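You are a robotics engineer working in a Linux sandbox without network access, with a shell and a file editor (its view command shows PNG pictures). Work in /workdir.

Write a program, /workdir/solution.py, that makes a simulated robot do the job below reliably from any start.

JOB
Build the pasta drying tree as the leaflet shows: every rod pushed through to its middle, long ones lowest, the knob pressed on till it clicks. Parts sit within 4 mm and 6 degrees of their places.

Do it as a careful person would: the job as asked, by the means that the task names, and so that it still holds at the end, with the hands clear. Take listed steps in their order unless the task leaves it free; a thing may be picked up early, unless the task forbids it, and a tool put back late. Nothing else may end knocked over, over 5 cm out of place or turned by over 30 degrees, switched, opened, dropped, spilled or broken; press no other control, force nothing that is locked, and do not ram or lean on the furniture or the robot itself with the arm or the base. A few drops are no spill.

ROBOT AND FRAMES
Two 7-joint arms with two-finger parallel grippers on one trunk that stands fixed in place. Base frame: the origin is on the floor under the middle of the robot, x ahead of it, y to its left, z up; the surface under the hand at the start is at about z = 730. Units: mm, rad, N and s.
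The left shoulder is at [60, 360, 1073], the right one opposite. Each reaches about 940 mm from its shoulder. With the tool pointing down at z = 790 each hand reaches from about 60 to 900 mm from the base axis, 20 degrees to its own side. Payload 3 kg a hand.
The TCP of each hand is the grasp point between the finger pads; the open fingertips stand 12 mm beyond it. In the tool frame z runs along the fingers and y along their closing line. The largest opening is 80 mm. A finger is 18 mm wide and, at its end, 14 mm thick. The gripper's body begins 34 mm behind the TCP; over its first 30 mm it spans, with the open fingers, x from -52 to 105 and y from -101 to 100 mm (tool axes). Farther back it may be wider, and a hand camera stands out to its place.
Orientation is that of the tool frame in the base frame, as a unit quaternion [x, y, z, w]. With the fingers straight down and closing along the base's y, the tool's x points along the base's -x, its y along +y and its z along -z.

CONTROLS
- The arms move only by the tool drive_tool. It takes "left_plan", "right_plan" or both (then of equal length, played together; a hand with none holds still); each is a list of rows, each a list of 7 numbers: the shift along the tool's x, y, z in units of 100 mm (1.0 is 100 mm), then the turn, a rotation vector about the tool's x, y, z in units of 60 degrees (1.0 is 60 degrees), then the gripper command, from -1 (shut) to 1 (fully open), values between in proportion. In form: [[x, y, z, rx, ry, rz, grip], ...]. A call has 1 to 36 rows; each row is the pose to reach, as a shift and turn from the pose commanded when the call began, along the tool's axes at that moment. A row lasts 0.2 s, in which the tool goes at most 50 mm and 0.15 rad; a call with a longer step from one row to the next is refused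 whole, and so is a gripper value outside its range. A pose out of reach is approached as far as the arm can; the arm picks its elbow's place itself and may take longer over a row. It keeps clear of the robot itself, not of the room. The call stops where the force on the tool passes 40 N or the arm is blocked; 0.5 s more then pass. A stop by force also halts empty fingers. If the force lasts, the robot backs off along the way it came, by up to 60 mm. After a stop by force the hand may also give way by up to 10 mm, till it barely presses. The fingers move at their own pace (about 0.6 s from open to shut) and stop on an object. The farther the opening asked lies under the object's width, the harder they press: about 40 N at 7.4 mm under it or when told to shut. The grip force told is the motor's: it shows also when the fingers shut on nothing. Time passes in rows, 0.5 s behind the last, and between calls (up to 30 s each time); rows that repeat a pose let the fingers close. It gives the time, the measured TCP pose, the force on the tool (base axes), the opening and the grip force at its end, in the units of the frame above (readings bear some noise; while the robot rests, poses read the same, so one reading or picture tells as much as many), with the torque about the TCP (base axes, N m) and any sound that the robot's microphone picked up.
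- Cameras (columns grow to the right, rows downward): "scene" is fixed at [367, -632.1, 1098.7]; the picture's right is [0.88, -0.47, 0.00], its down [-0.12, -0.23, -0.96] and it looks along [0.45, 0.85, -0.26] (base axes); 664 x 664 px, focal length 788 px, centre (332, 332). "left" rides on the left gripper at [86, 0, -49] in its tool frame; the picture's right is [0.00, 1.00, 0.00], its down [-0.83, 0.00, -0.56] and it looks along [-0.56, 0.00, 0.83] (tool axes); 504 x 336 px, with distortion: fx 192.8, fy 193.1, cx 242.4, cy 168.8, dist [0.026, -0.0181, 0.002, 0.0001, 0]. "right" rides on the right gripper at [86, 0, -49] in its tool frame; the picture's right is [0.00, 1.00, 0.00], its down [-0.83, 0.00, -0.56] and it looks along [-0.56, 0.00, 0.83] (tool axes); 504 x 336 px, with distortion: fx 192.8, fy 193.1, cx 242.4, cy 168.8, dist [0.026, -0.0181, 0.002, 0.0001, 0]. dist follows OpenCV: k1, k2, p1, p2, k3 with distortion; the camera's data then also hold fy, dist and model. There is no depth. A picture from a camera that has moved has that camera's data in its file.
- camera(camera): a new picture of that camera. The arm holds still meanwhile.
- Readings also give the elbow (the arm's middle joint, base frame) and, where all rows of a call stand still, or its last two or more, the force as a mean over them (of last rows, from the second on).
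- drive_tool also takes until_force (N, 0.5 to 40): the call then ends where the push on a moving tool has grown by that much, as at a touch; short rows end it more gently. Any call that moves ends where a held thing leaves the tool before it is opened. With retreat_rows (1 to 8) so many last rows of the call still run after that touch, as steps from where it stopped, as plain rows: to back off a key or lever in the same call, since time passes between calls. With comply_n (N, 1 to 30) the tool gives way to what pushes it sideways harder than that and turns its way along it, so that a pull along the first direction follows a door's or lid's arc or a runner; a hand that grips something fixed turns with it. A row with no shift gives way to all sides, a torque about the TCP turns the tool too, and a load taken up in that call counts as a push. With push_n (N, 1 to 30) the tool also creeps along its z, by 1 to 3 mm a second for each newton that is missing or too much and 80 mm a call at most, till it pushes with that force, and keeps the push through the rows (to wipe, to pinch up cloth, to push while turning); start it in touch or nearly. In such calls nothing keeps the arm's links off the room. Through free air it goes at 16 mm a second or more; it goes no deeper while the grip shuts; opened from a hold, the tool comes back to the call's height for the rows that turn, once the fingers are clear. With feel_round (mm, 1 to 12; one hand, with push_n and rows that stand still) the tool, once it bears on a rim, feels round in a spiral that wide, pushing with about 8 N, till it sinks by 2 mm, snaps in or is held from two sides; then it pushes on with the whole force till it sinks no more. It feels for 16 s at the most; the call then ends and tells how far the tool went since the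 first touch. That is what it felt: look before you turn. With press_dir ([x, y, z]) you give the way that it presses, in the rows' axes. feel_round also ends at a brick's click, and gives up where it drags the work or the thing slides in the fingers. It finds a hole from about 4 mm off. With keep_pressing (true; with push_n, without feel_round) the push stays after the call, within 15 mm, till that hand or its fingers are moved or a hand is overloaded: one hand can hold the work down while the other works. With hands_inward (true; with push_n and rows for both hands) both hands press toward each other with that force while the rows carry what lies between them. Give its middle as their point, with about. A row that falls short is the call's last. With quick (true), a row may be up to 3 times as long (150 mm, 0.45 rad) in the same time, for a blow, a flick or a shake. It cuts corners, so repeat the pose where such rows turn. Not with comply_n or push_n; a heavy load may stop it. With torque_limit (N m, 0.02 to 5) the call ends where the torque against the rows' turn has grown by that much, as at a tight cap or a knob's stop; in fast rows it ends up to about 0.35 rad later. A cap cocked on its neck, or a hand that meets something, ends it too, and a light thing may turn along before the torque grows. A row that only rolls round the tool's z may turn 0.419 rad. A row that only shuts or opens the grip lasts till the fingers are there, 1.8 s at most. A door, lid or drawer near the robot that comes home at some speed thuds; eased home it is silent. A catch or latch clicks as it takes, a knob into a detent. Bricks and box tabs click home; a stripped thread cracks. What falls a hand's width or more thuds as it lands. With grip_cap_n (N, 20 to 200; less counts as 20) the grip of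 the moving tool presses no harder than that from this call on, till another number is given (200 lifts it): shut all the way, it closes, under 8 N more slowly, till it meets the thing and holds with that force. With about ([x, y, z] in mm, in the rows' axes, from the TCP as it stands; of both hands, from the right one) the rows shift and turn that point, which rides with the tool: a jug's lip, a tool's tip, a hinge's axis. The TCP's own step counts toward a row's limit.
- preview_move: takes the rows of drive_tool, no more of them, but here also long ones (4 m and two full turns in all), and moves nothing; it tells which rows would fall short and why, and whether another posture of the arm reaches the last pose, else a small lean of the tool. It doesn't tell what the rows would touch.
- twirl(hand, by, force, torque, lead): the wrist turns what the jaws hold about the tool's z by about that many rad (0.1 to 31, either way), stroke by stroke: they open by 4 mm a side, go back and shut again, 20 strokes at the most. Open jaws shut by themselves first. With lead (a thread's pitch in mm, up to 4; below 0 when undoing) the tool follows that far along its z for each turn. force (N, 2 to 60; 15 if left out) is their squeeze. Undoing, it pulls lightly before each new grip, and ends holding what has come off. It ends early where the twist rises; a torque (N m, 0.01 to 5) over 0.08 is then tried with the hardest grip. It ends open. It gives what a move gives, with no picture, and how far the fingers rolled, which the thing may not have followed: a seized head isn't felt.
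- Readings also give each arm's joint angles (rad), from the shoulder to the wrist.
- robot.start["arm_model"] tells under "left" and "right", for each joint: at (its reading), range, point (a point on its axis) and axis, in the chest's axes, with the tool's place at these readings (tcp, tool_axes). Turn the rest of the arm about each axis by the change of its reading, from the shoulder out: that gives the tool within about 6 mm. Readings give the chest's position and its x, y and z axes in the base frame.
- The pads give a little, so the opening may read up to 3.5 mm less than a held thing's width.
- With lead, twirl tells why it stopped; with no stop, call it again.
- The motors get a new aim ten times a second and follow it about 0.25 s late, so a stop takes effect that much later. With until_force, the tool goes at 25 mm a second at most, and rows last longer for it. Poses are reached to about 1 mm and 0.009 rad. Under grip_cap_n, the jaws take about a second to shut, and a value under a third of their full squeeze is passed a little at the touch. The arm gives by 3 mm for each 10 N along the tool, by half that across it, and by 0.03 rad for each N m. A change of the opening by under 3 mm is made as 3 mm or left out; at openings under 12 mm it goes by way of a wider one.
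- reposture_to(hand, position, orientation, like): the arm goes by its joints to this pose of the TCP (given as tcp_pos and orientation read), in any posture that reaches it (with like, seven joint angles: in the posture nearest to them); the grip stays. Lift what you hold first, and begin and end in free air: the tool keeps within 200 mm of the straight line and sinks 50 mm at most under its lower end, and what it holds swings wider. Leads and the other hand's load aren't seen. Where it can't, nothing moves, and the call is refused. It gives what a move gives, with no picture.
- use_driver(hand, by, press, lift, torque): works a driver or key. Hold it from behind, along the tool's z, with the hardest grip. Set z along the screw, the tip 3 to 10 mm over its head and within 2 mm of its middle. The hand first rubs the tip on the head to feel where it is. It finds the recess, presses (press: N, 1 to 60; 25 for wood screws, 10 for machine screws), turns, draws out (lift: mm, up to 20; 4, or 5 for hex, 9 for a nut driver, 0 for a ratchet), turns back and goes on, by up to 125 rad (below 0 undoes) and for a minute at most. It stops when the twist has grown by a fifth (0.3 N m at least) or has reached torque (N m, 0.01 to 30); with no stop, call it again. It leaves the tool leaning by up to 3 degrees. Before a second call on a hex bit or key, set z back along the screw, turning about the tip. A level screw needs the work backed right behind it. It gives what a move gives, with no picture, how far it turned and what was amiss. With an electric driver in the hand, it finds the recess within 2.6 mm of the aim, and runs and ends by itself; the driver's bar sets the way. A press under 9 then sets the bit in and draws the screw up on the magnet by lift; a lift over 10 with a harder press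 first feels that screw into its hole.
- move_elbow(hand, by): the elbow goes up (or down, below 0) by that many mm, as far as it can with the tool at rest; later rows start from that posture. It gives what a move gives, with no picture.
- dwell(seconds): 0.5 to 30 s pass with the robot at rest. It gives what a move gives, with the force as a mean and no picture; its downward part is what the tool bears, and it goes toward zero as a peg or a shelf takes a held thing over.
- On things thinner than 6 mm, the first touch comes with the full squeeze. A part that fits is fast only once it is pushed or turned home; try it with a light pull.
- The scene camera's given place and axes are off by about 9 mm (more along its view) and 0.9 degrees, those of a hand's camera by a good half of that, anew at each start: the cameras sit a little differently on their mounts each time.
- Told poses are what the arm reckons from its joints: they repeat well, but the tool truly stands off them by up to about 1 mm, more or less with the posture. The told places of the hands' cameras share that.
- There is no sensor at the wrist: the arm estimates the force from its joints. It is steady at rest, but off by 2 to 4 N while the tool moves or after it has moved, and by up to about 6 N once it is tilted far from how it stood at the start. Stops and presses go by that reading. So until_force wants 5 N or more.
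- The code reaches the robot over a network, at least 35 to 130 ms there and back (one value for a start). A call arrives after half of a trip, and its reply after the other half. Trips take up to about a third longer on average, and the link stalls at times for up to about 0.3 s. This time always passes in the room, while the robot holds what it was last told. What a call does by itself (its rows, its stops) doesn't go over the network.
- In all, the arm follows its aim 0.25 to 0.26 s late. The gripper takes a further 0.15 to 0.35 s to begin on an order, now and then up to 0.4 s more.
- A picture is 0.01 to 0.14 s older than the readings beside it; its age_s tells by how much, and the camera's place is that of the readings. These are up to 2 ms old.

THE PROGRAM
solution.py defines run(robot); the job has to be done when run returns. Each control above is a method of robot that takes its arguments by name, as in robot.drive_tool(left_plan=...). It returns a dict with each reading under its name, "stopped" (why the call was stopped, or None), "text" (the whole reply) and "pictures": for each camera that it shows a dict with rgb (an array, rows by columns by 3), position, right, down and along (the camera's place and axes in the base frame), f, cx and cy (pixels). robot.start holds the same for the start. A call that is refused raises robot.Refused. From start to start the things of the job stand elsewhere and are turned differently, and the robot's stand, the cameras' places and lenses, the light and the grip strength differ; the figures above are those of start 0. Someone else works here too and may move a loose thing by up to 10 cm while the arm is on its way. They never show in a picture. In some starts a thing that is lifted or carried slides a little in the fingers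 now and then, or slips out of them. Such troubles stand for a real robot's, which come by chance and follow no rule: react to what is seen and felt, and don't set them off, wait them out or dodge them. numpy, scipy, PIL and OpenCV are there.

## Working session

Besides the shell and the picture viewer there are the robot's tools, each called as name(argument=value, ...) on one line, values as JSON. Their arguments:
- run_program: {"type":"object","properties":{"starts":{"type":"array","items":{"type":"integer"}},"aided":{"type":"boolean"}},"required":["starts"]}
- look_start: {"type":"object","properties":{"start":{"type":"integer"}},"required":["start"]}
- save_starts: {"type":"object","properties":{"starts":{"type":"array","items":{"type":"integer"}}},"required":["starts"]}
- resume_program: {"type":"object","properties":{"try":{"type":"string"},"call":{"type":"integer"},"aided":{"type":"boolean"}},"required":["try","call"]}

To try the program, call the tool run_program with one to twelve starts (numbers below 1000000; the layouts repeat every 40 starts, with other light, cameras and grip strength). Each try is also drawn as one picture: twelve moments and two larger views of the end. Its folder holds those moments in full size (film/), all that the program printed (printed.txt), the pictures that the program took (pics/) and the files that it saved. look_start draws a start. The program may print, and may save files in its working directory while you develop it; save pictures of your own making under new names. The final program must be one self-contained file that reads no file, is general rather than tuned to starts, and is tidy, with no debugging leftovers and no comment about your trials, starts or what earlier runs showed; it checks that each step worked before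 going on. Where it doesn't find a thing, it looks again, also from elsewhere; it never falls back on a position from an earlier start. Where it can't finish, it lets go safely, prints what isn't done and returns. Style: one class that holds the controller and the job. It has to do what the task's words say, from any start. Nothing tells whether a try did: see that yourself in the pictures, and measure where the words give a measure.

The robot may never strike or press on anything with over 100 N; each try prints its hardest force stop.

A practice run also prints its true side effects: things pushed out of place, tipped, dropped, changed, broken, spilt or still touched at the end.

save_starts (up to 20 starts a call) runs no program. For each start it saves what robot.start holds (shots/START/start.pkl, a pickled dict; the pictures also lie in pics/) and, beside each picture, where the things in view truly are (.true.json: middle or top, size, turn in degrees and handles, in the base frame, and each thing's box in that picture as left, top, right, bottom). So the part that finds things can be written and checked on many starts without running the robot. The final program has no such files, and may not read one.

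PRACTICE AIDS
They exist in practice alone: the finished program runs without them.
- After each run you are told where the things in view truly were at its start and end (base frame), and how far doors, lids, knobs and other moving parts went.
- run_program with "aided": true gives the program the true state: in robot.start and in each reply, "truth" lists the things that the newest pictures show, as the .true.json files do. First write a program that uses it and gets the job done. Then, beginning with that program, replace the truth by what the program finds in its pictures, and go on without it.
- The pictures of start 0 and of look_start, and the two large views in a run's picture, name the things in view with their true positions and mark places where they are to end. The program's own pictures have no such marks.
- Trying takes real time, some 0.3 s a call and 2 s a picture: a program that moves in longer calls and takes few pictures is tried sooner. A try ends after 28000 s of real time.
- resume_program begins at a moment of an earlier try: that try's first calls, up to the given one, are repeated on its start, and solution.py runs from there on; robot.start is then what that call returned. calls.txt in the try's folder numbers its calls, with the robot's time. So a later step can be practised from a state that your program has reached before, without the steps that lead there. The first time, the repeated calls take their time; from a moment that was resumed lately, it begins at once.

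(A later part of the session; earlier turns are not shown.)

View /workdir/dev/v/scenes0.png

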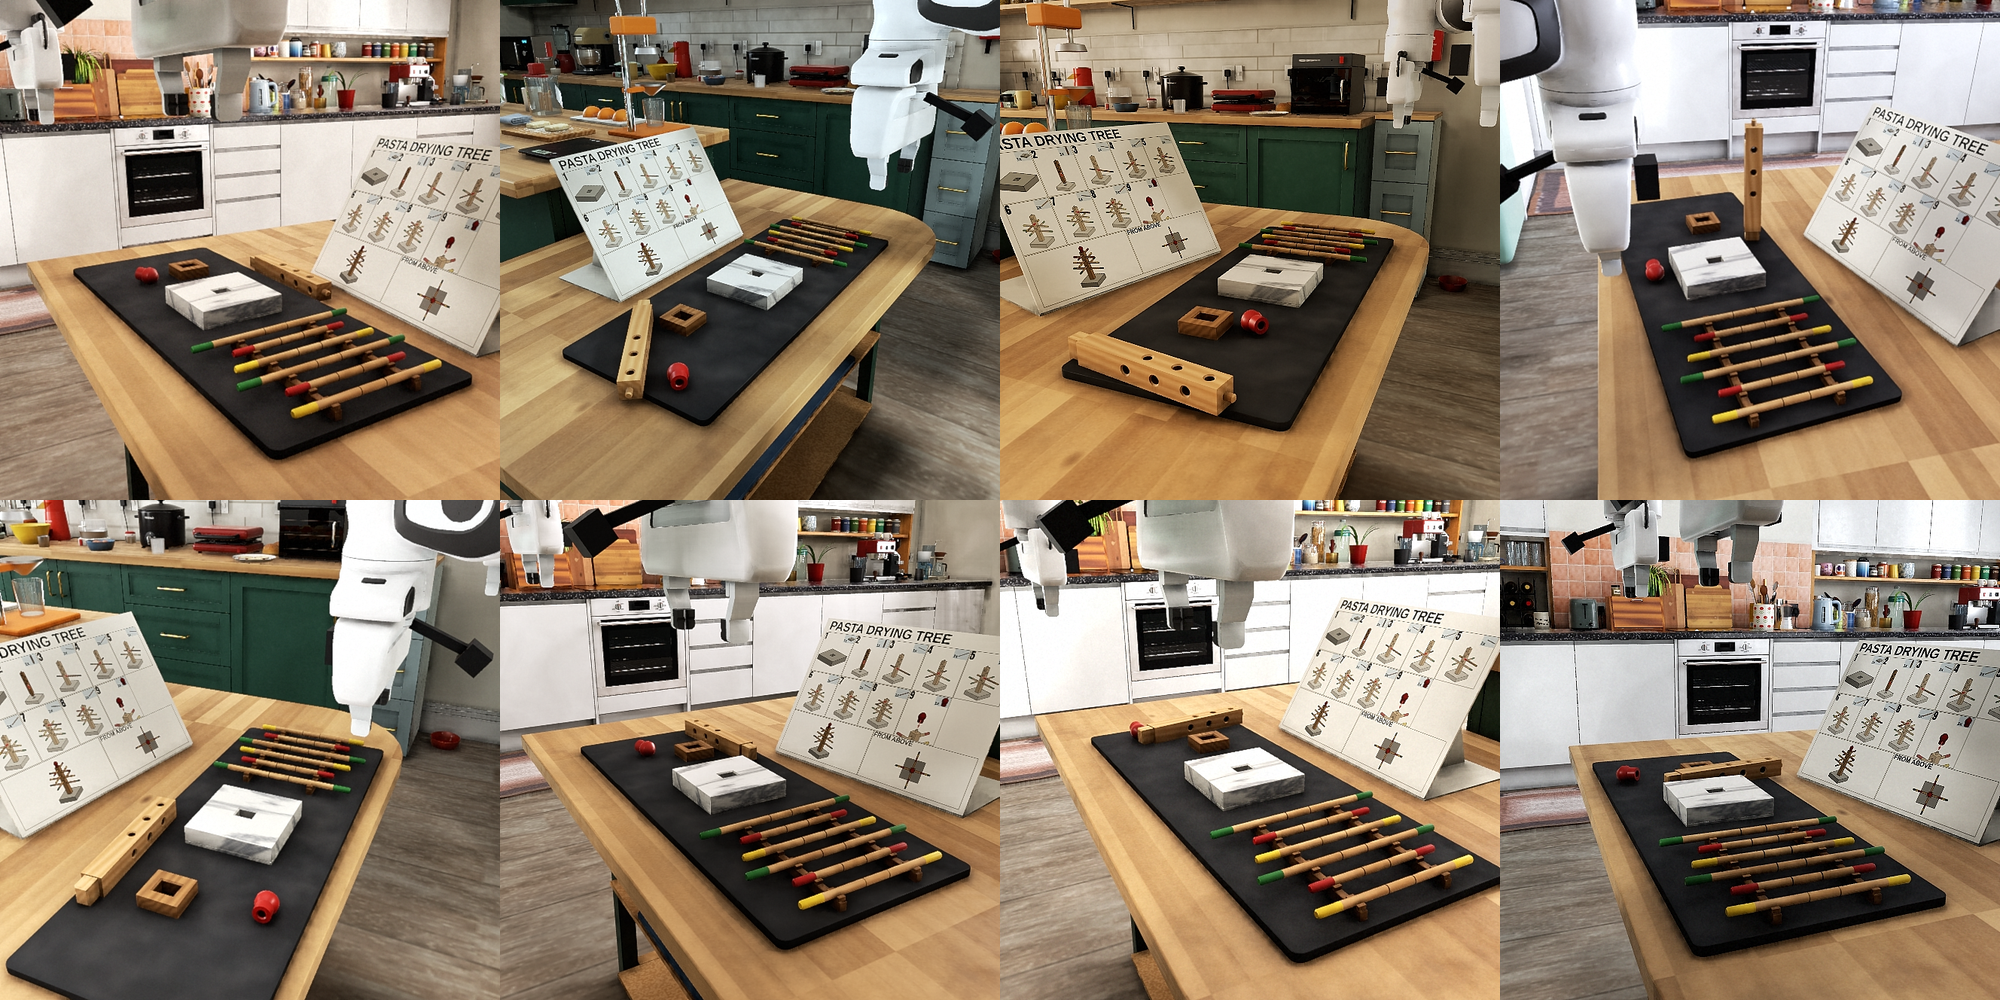

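View /workdir/dev/v/leaf0.png

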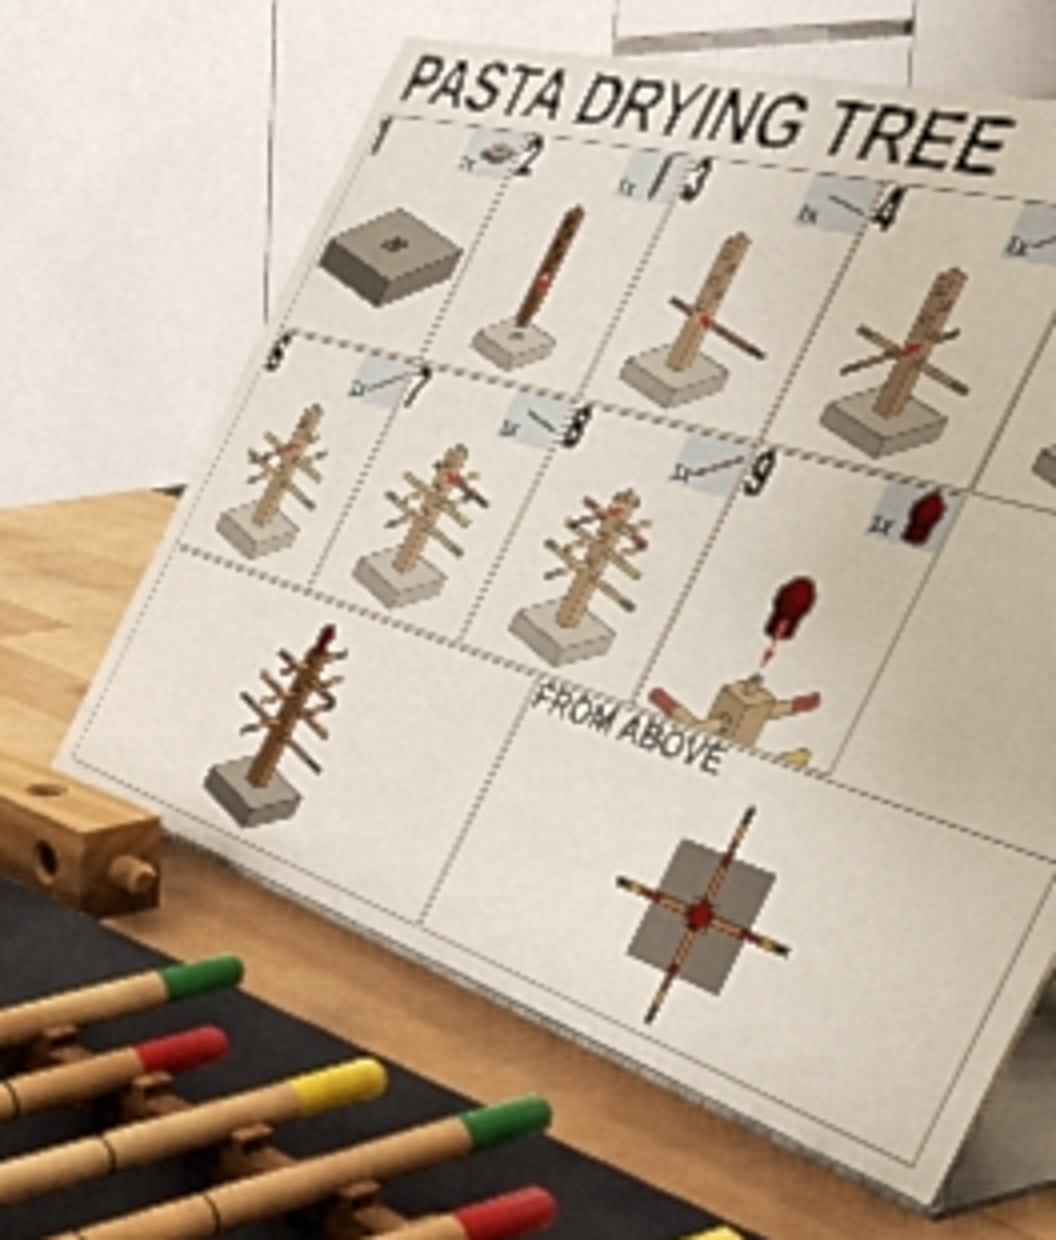

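View /workdir/dev/v/scenes1.png

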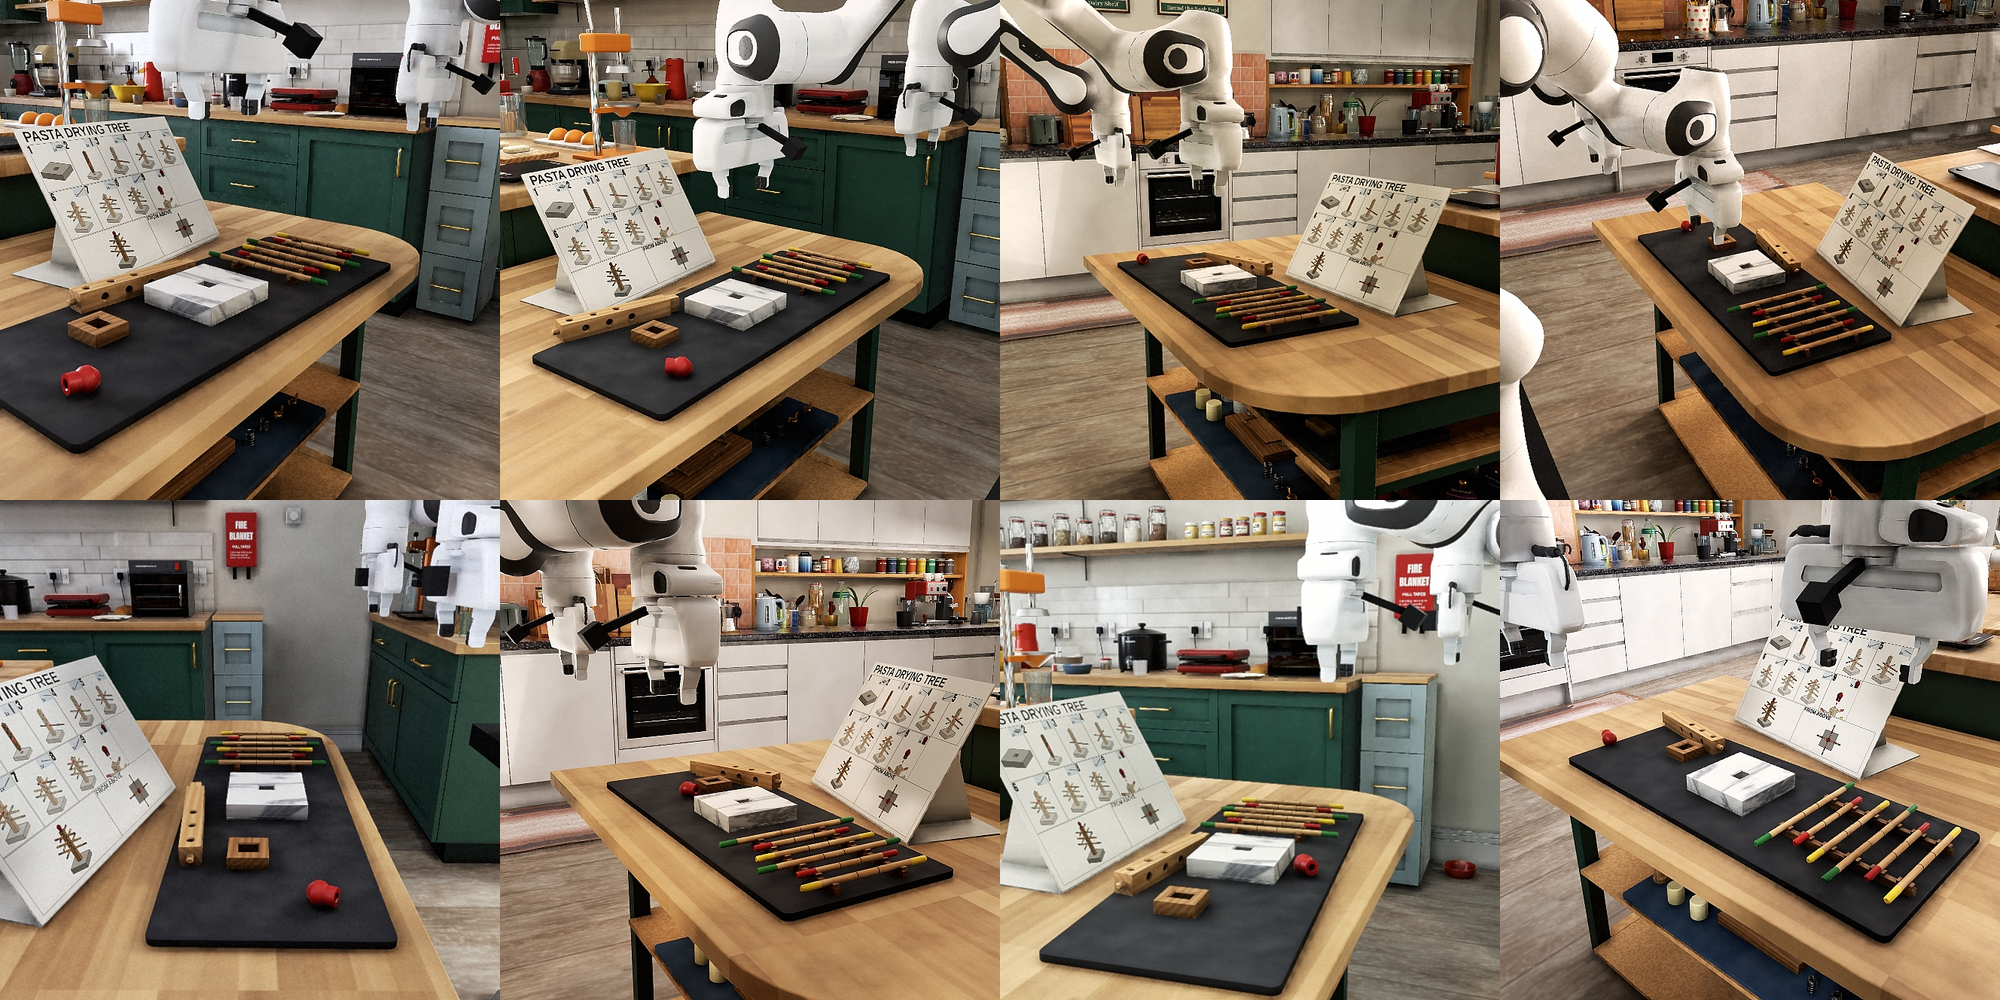

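View /workdir/dev/v/scenes2.png

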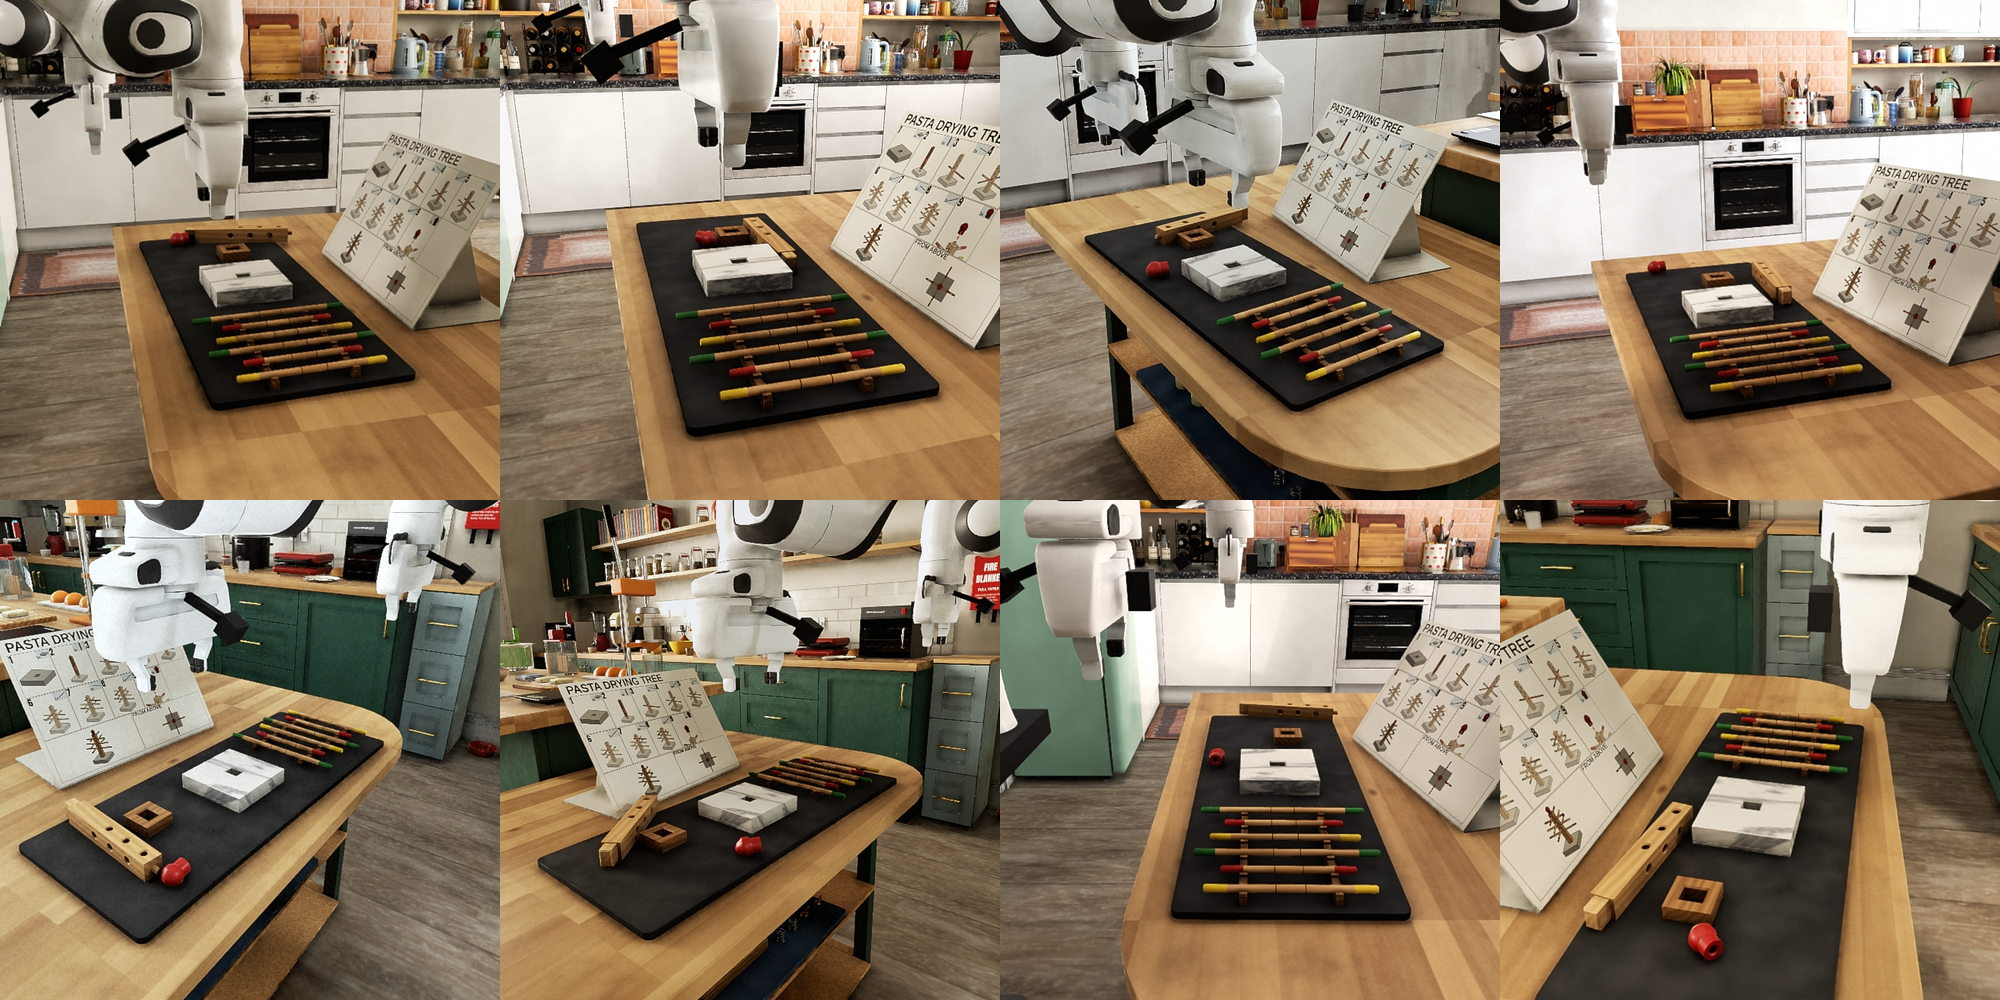

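View /workdir/dev/v/scenes3.png

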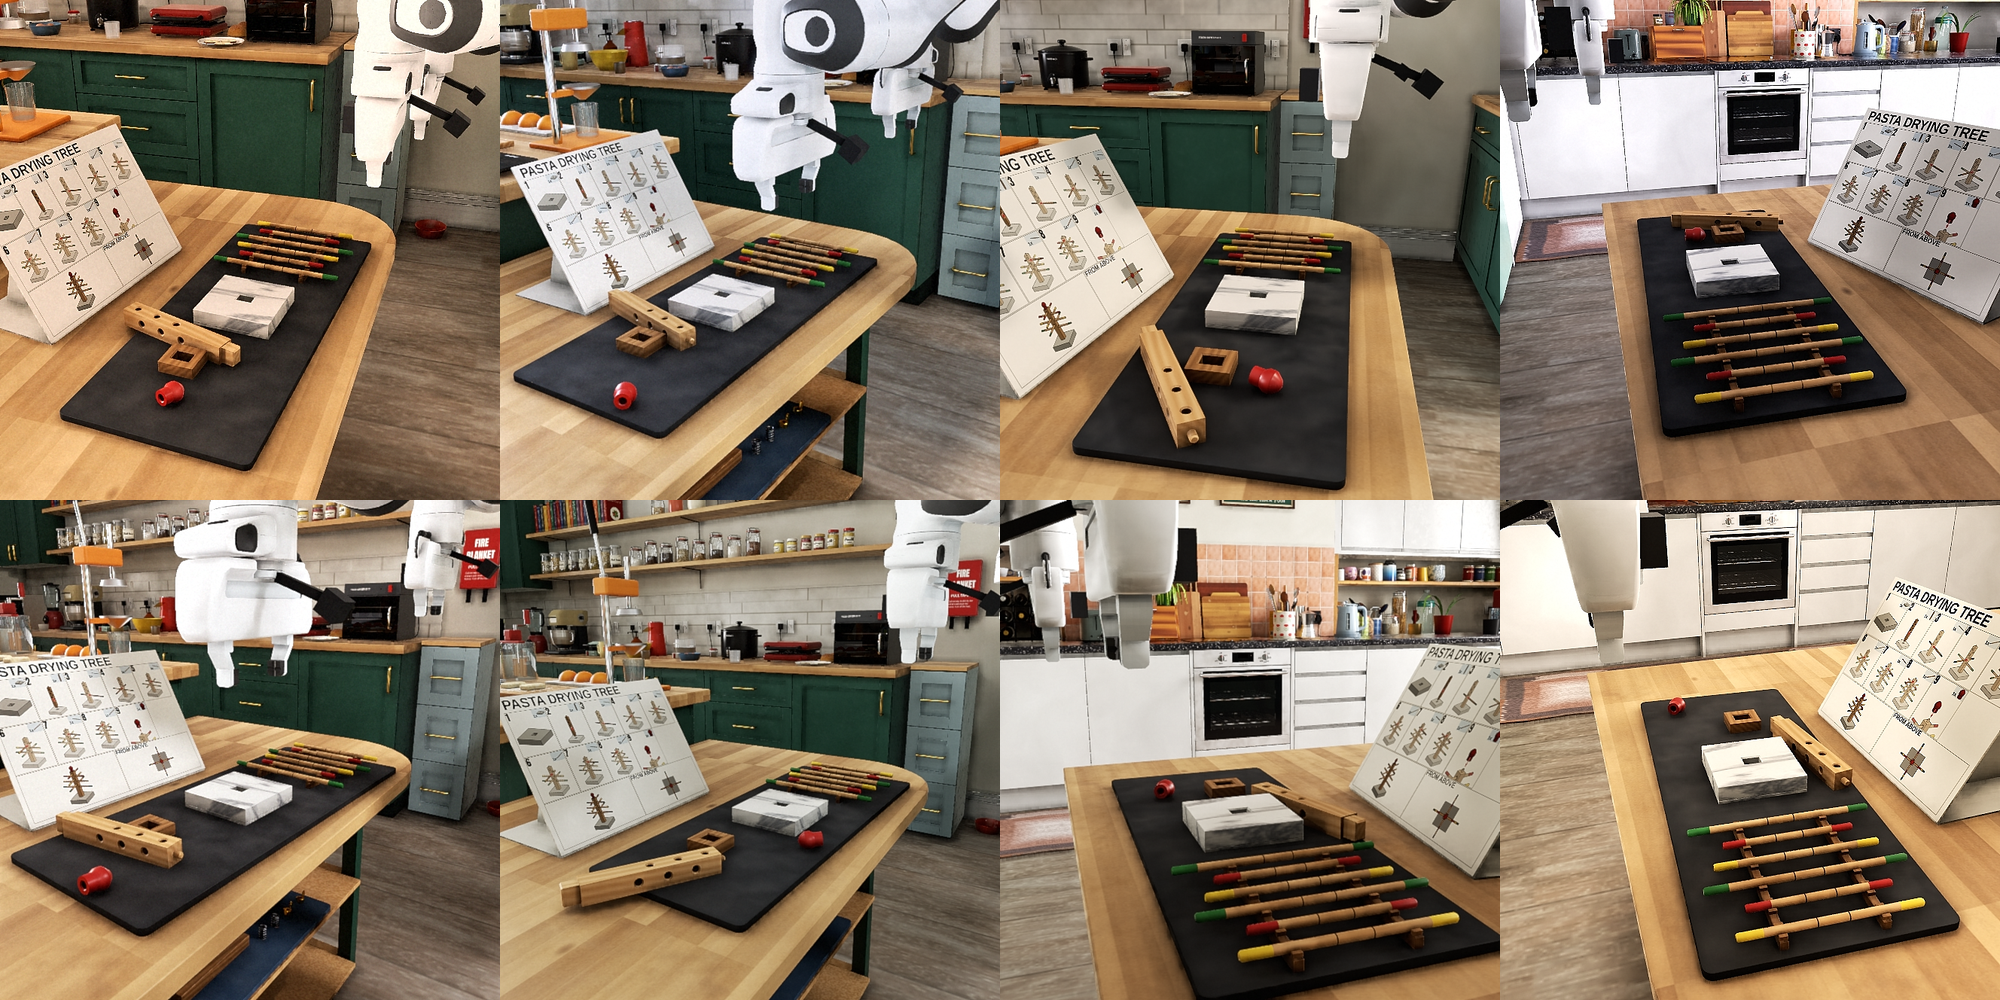

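View /workdir/dev/v/scenes4.png

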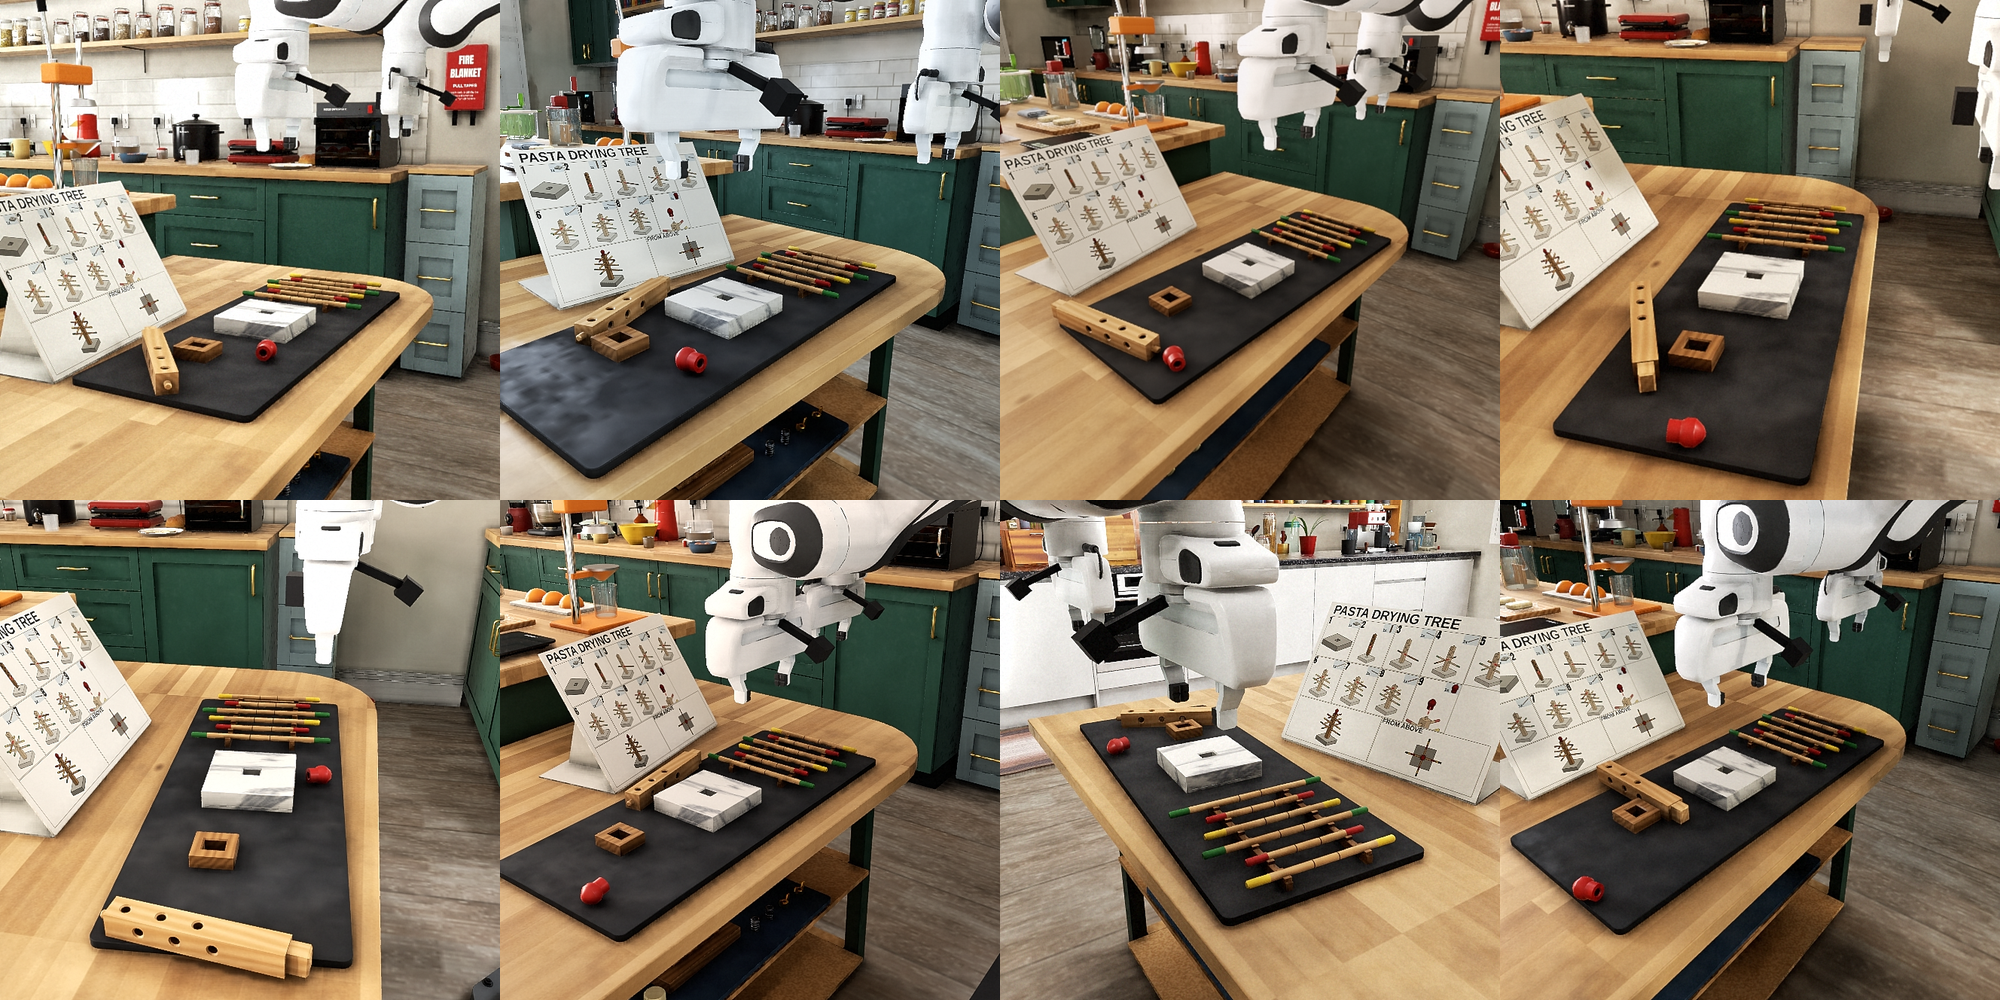

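look_start(start=2)

```text
clock: 0.0
left_tcp_pos: [479.9, 188.4, 1040.7]
left_orientation: [0.0, 1.0, 0.0, 0.0]
left_wrist_force: [0.0, 0.0, 0.0]
left_wrist_torque: [0.0, 0.0, 0.0]
left_gripper_width: 79.9
left_finger_force: 0.1
left_joint angles: [0.253, -0.248, 0.131, 2.424, 0.038, 0.963, 0.358]
left_elbow: [59.0, 349.0, 1398.9]
right_tcp_pos: [641.5, -187.2, 1005.5]
right_orientation: [0.0, 1.0, 0.0, 0.001]
right_wrist_force: [0.0, 0.0, 0.0]
right_wrist_torque: [0.0, 0.0, 0.0]
right_gripper_width: 79.9
right_finger_force: 0.1
right_joint angles: [0.208, 0.239, 0.087, 1.932, -0.026, 0.97, 0.305]
right_elbow: [210.0, -320.9, 1361.0]
chest position: [0.0, -0.0, 1073.1]
chest axes: [[1.0, 0.0, 0.0], [0.0, 1.0, 0.0], [0.0, 0.0, 1.0]]
pictures: runs/003_start2/pics/000_scene.png, runs/003_start2/pics/000_right.png, runs/003_start2/pics/000_left.png
```

View /workdir/runs/003_start2/pics/000_scene.png

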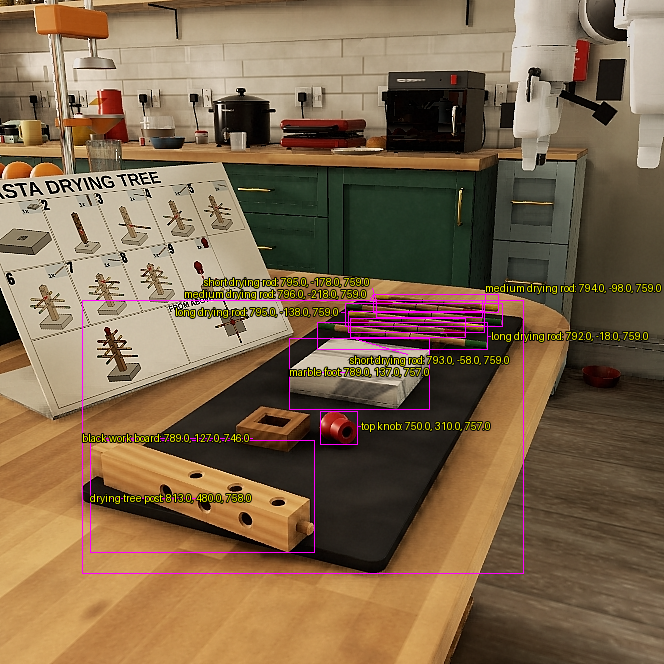

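```bash
cd /workdir; ls runs runs/*; python3 -c "
from PIL import Image
a=Image.open('shots/36/pics/000_scene.png').crop((100,400,460,664)).resize((1440,1056),Image.BICUBIC).save('dev/v/a.png')
import pickle,numpy as np
for i in range(40):
    s=pickle.load(open(f'shots/{i}/start.pkl','rb'))
    p=s['pictures']
    print(i,s['left_tcp_pos'],s['right_tcp_pos'],s['chest position'],p['scene']['position'],p['scene']['f'],p['left']['f'],p['left']['cx'],p['left']['cy'],p['left']['dist'][:2],p['left']['rgb'].shape,p['right']['f'])
"
```

```text
runs:
003_start2

runs/003_start2:
pics
0 [515.3, 269.6, 1058.5] [553.1, -211.6, 1080.7] [0.1, -0.2, 1072.9] [ 367.  -632.1 1098.7] 788.4 192.8 242.4 168.8 [ 0.026  -0.0181] (336, 504, 3) 192.8
1 [455.8, 311.3, 1049.6] [655.4, -215.0, 1065.4] [0.0, 0.0, 1072.9] [ 257.6  925.8 1215.7] 658.6 192.8 242.4 168.8 [ 0.026  -0.0181] (336, 504, 3) 192.8
2 [479.9, 188.4, 1040.7] [641.5, -187.2, 1005.5] [0.0, -0.0, 1073.1] [ 466.4  944.4 1092.4] 721.1 192.8 242.4 168.8 [ 0.026  -0.0181] (336, 504, 3) 192.8
3 [571.9, 125.7, 1099.8] [564.3, -276.9, 1002.1] [0.2, 0.1, 1073.0] [ 578.5 -795.1 1258.9] 736.2 192.8 242.4 168.8 [ 0.026  -0.0181] (336, 504, 3) 192.8
4 [552.5, 184.8, 1020.4] [461.8, -228.2, 1098.7] [0.0, 0.0, 1072.9] [ 443.   759.9 1240.1] 737.2 192.8 242.4 168.8 [ 0.026  -0.0181] (336, 504, 3) 192.8
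5 [519.9, 224.5, 1083.8] [541.3, -303.0, 1068.7] [0.1, -0.1, 1072.9] [ 311.4 -729.  1122.8] 764.3 192.8 242.4 168.8 [ 0.026  -0.0181] (336, 504, 3) 192.8
6 [521.0, 331.9, 1016.3] [553.6, -219.1, 1053.9] [0.0, 0.0, 1073.0] [ 394.2 -636.6 1117.8] 777.4 192.8 242.4 168.8 [ 0.026  -0.0181] (336, 504, 3) 192.8
7 [608.1, 216.1, 1081.0] [616.4, -203.8, 1088.9] [0.1, -0.0, 1073.0] [ 433.4 -772.5 1063.2] 790.9 192.8 242.4 168.8 [ 0.026  -0.0181] (336, 504, 3) 192.8
8 [577.6, 276.4, 1056.3] [512.9, -211.8, 1017.5] [0.0, 0.0, 1073.0] [ 189.9  790.1 1092.8] 751.7 192.8 242.4 168.8 [ 0.026  -0.0181] (336, 504, 3) 192.8
9 [624.2, 151.7, 1018.6] [517.4, -292.4, 1039.3] [-0.1, 0.1, 1073.1] [   7.2  945.5 1220.7] 862.0 192.8 242.4 168.8 [ 0.026  -0.0181] (336, 504, 3) 192.8
10 [573.8, 279.6, 998.7] [609.2, -238.5, 1039.6] [0.0, 0.1, 1073.0] [  173.7 -1344.9  1180.9] 912.2 192.8 242.4 168.8 [ 0.026  -0.0181] (336, 504, 3) 192.8
11 [443.2, 289.1, 1035.3] [505.8, -129.8, 1022.1] [-0.0, -0.1, 1073.1] [    9.4 -1172.3  1512. ] 912.2 192.8 242.4 168.8 [ 0.026  -0.0181] (336, 504, 3) 192.8
12 [513.7, 167.3, 1071.0] [515.8, -261.9, 1071.7] [0.2, 0.1, 1072.8] [ 790.6  813.1 1147.3] 638.9 192.8 242.4 168.8 [ 0.026  -0.0181] (336, 504, 3) 192.8
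13 [490.5, 306.0, 1013.2] [509.8, -116.5, 1028.9] [0.1, -0.0, 1073.0] [ 213.  -897.4 1141.8] 912.2 192.8 242.4 168.8 [ 0.026  -0.0181] (336, 504, 3) 192.8
14 [605.0, 245.3, 1068.4] [497.3, -164.2, 1071.8] [-0.1, -0.0, 1073.0] [ 399.5 1124.9 1118.9] 912.2 192.8 242.4 168.8 [ 0.026  -0.0181] (336, 504, 3) 192.8
15 [490.8, 185.5, 1036.7] [639.0, -205.3, 1058.6] [0.2, 0.1, 1072.8] [ 168.1 -456.5 1203.1] 669.3 192.8 242.4 168.8 [ 0.026  -0.0181] (336, 504, 3) 192.8
16 [488.9, 203.3, 1003.0] [625.1, -241.4, 995.4] [-0.0, -0.1, 1073.1] [  465.7 -1105.3  1217.8] 912.2 192.8 242.4 168.8 [ 0.026  -0.0181] (336, 504, 3) 192.8
17 [535.7, 248.7, 1080.5] [606.4, -316.9, 1038.3] [-0.0, -0.1, 1072.9] [ 499.  -787.7 1115.5] 751.9 192.8 242.4 168.8 [ 0.026  -0.0181] (336, 504, 3) 192.8
18 [556.7, 156.8, 1000.4] [501.2, -283.3, 1052.0] [0.1, 0.0, 1073.1] [ 128.4 -939.7 1290.3] 912.2 192.8 242.4 168.8 [ 0.026  -0.0181] (336, 504, 3) 192.8
19 [574.9, 258.6, 1007.8] [533.9, -160.4, 1052.1] [0.1, -0.1, 1073.1] [  468.2 -1070.9  1155.5] 912.2 192.8 242.4 168.8 [ 0.026  -0.0181] (336, 504, 3) 192.8
20 [661.2, 180.8, 1033.6] [527.2, -279.0, 1063.9] [-0.0, 0.0, 1073.1] [ 263.4  582.2 1210.7] 617.7 192.8 242.4 168.8 [ 0.026  -0.0181] (336, 504, 3) 192.8
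21 [616.6, 213.6, 1027.6] [518.0, -306.2, 1065.9] [-0.0, -0.2, 1073.1] [ 211.   731.2 1100.1] 598.3 192.8 242.4 168.8 [ 0.026  -0.0181] (336, 504, 3) 192.8
22 [642.5, 257.6, 1050.9] [529.1, -281.1, 1058.5] [0.2, -0.0, 1073.0] [ 675.3 -808.  1183.8] 704.5 192.8 242.4 168.8 [ 0.026  -0.0181] (336, 504, 3) 192.8
23 [612.3, 204.8, 1044.7] [623.4, -297.3, 1065.3] [-0.0, -0.0, 1073.1] [ 640.9  751.3 1246.4] 761.8 192.8 242.4 168.8 [ 0.026  -0.0181] (336, 504, 3) 192.8
24 [503.0, 122.8, 1081.1] [487.2, -335.1, 1018.4] [0.0, 0.1, 1073.0] [ 388.5 1035.  1375.2] 912.2 192.8 242.4 168.8 [ 0.026  -0.0181] (336, 504, 3) 192.8
25 [508.1, 265.5, 1036.3] [542.2, -196.7, 1046.8] [0.0, 0.1, 1073.0] [  32.4 1032.2 1289.4] 912.2 192.8 242.4 168.8 [ 0.026  -0.0181] (336, 504, 3) 192.8
26 [636.9, 207.7, 1046.9] [629.1, -213.9, 1039.5] [0.0, 0.0, 1072.9] [ 634.3  894.  1163.8] 741.4 192.8 242.4 168.8 [ 0.026  -0.0181] (336, 504, 3) 192.8
27 [521.7, 129.4, 1056.5] [450.8, -258.2, 1096.6] [0.1, 0.1, 1072.9] [ 504.  -861.3 1175.4] 752.7 192.8 242.4 168.8 [ 0.026  -0.0181] (336, 504, 3) 192.8
28 [612.0, 329.0, 1026.2] [578.7, -193.9, 1084.4] [-0.0, 0.0, 1073.0] [ 310.1  775.7 1094.6] 666.6 192.8 242.4 168.8 [ 0.026  -0.0181] (336, 504, 3) 192.8
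29 [508.7, 102.3, 1077.0] [421.5, -300.4, 1088.3] [0.1, 0.1, 1073.1] [ 320.6  881.7 1114.1] 675.4 192.8 242.4 168.8 [ 0.026  -0.0181] (336, 504, 3) 192.8
30 [508.0, 199.9, 1000.3] [551.9, -265.3, 1024.1] [-0.1, 0.1, 1073.2] [ 493.2 -729.8 1045.2] 818.3 192.8 242.4 168.8 [ 0.026  -0.0181] (336, 504, 3) 192.8
31 [593.1, 175.7, 1060.8] [518.1, -252.2, 1096.9] [-0.0, -0.0, 1072.9] [ 486.6 -724.7 1225.9] 780.7 192.8 242.4 168.8 [ 0.026  -0.0181] (336, 504, 3) 192.8
32 [659.7, 209.2, 1085.7] [602.5, -289.8, 1096.0] [0.1, 0.2, 1072.9] [ 217.4 1163.8 1113.9] 912.2 192.8 242.4 168.8 [ 0.026  -0.0181] (336, 504, 3) 192.8
33 [569.2, 279.3, 1019.5] [508.0, -166.8, 1007.8] [0.0, -0.1, 1073.2] [ 175.5  642.7 1089.5] 643.7 192.8 242.4 168.8 [ 0.026  -0.0181] (336, 504, 3) 192.8
34 [565.4, 274.5, 1074.7] [620.6, -128.8, 1056.5] [0.1, -0.1, 1073.0] [ 192.5  838.2 1223.8] 584.9 192.8 242.4 168.8 [ 0.026  -0.0181] (336, 504, 3) 192.8
35 [447.3, 334.9, 1012.9] [590.0, -149.7, 1076.8] [0.1, 0.1, 1072.9] [ 571.5 1014.9 1212.4] 758.5 192.8 242.4 168.8 [ 0.026  -0.0181] (336, 504, 3) 192.8
36 [612.9, 307.0, 1024.1] [569.9, -202.7, 1092.3] [0.1, -0.0, 1073.0] [ 580.6 1028.  1234.4] 786.3 192.8 242.4 168.8 [ 0.026  -0.0181] (336, 504, 3) 192.8
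37 [537.9, 255.8, 1033.3] [663.4, -131.0, 1007.1] [0.0, -0.1, 1072.9] [ -32.  1025.3 1334.9] 912.2 192.8 242.4 168.8 [ 0.026  -0.0181] (336, 504, 3) 192.8
38 [561.9, 169.6, 994.4] [536.9, -268.0, 991.4] [0.0, 0.0, 1073.0] [ 311.1 -720.3 1150.9] 739.8 192.8 242.4 168.8 [ 0.026  -0.0181] (336, 504, 3) 192.8
39 [598.2, 195.2, 1004.0] [640.4, -208.6, 1000.0] [0.1, 0.1, 1072.9] [ 186.   715.3 1241. ] 656.4 192.8 242.4 168.8 [ 0.026  -0.0181] (336, 504, 3) 192.8
```

View /workdir/dev/v/a.png

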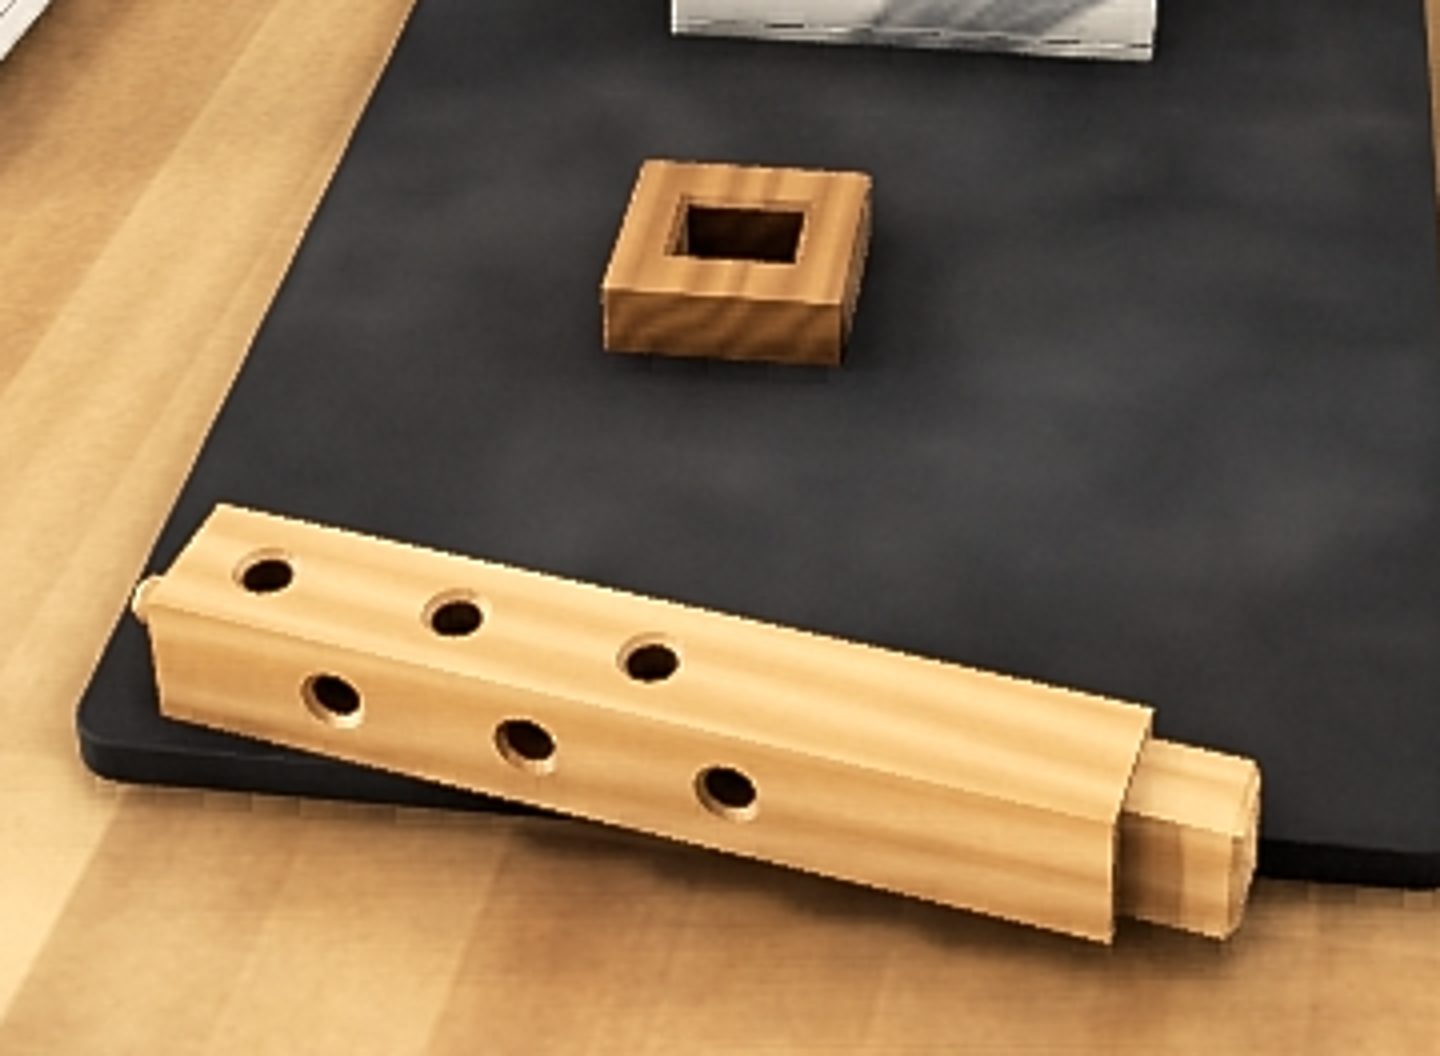

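```bash
cd /workdir; cat > solution.py <<'E'
import numpy as np, pickle, os, sys
from scipy.spatial.transform import Rotation as Rot
def unit(v): v=np.asarray(v,float); return v/np.linalg.norm(v)
def frame(z,x):
    z=unit(z); x=np.asarray(x,float); x=unit(x-z*(x@z)); return np.c_[x,np.cross(z,x),z]
class J:
    def __init__(s,r): s.r=r; s.s=r.start; s.g={'left':1,'right':1}; s.log=[]
    def pose(s,h): return np.array(s.s[h+'_tcp_pos']),Rot.from_quat(s.s[h+'_orientation']).as_matrix()
    def move(s,h,p,R=None,g=None,step=40,**k):
        p0,R0=s.pose(h); R=R0 if R is None else R
        if g is not None: s.g[h]=g
        d=R0.T@(np.array(p,float)-p0); w=Rot.from_matrix(R0.T@R).as_rotvec()
        n=int(max(1,np.ceil(np.linalg.norm(d)/step),np.ceil(np.linalg.norm(w)/.13)))
        rows=[[*(d*t/100),*(w*t/np.radians(60)),s.g[h]] for t in np.arange(1,n+1)/n]
        s.s=s.r.drive_tool(**{h+'_plan':[[float(a) for a in r] for r in rows]},**k)
        p1,R1=s.pose(h)
        print('move',h,np.round(p,1),'err',np.round(p1-p,1),np.round(Rot.from_matrix(R1@R.T).as_rotvec(),4),s.s['stopped'],list(s.s.get('pictures',{}) or []),s.s[h+'_joint angles'])
    def pic(s,c):
        o=s.r.camera(camera=c); s.s=o; s.log.append((c,o)); return o
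def run(robot):
    print(os.getcwd(),os.path.exists('/workdir/dev'),os.listdir('.'))
    j=J(robot); T={t['name']:t for t in robot.start['truth']}
    print(robot.start['truth'])
    post=np.array(T['drying tree post']['centre']); knob=np.array(T['top knob']['centre']); foot=np.array(T['marble foot']['centre'])
    D=frame([0,0,-1],[-1,0,0])
    def look(h,target,dist,el,az,):
        a=np.array([np.cos(el)*np.cos(az),np.cos(el)*np.sin(az),-np.sin(el)])
        t=el+np.radians(34)
        z=np.array([np.cos(t)*np.cos(az),np.cos(t)*np.sin(az),-np.sin(t)])
        x=np.array([-np.sin(t)*np.cos(az),-np.sin(t)*np.sin(az),-np.cos(t)])
        t=el-np.radians(34)+np.radians(68)
        R=frame(z,x)
        return R
    def at(h,p,tilt,az):
        t=np.radians(tilt); a=np.radians(az)
        R=Rot.from_euler('z',a).as_matrix()@Rot.from_euler('y',-t).as_matrix()@D
        j.move(h,p,R); j.move(h,p,R); j.pic(h)
    at('left',post+[-40,0,120],0,0)
    print(j.s['text']); print(j.s.keys())
    at('left',post+[-60,0,50],-20,0)
    at('left',post+[0,0,60],-10,80)
    at('left',post+[0,0,70],-20,-90)
    at('left',post+[0,0,200],0,0)
    at('left',knob+[0,0,200],0,0)
    at('left',knob+[0,0,45],0,0)
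    at('left',knob+[0,0,45],0,-60)
    at('left',knob+[0,0,45],0,-120)
    at('left',foot+[0,0,60],0,0)
    at('left',foot+[-30,0,50],-25,0)
    at('left',foot+[-30,100,250],0,0)
    at('right',foot+[-30,-255,150],0,0)
    at('right',foot+[-30,-255,50],-15,0)
    at('right',foot+[80,-255,170],60,0)
    j.pic('scene')
    pickle.dump(j.log,open('log.pkl','wb'))
E
```

```text
(no output)
```

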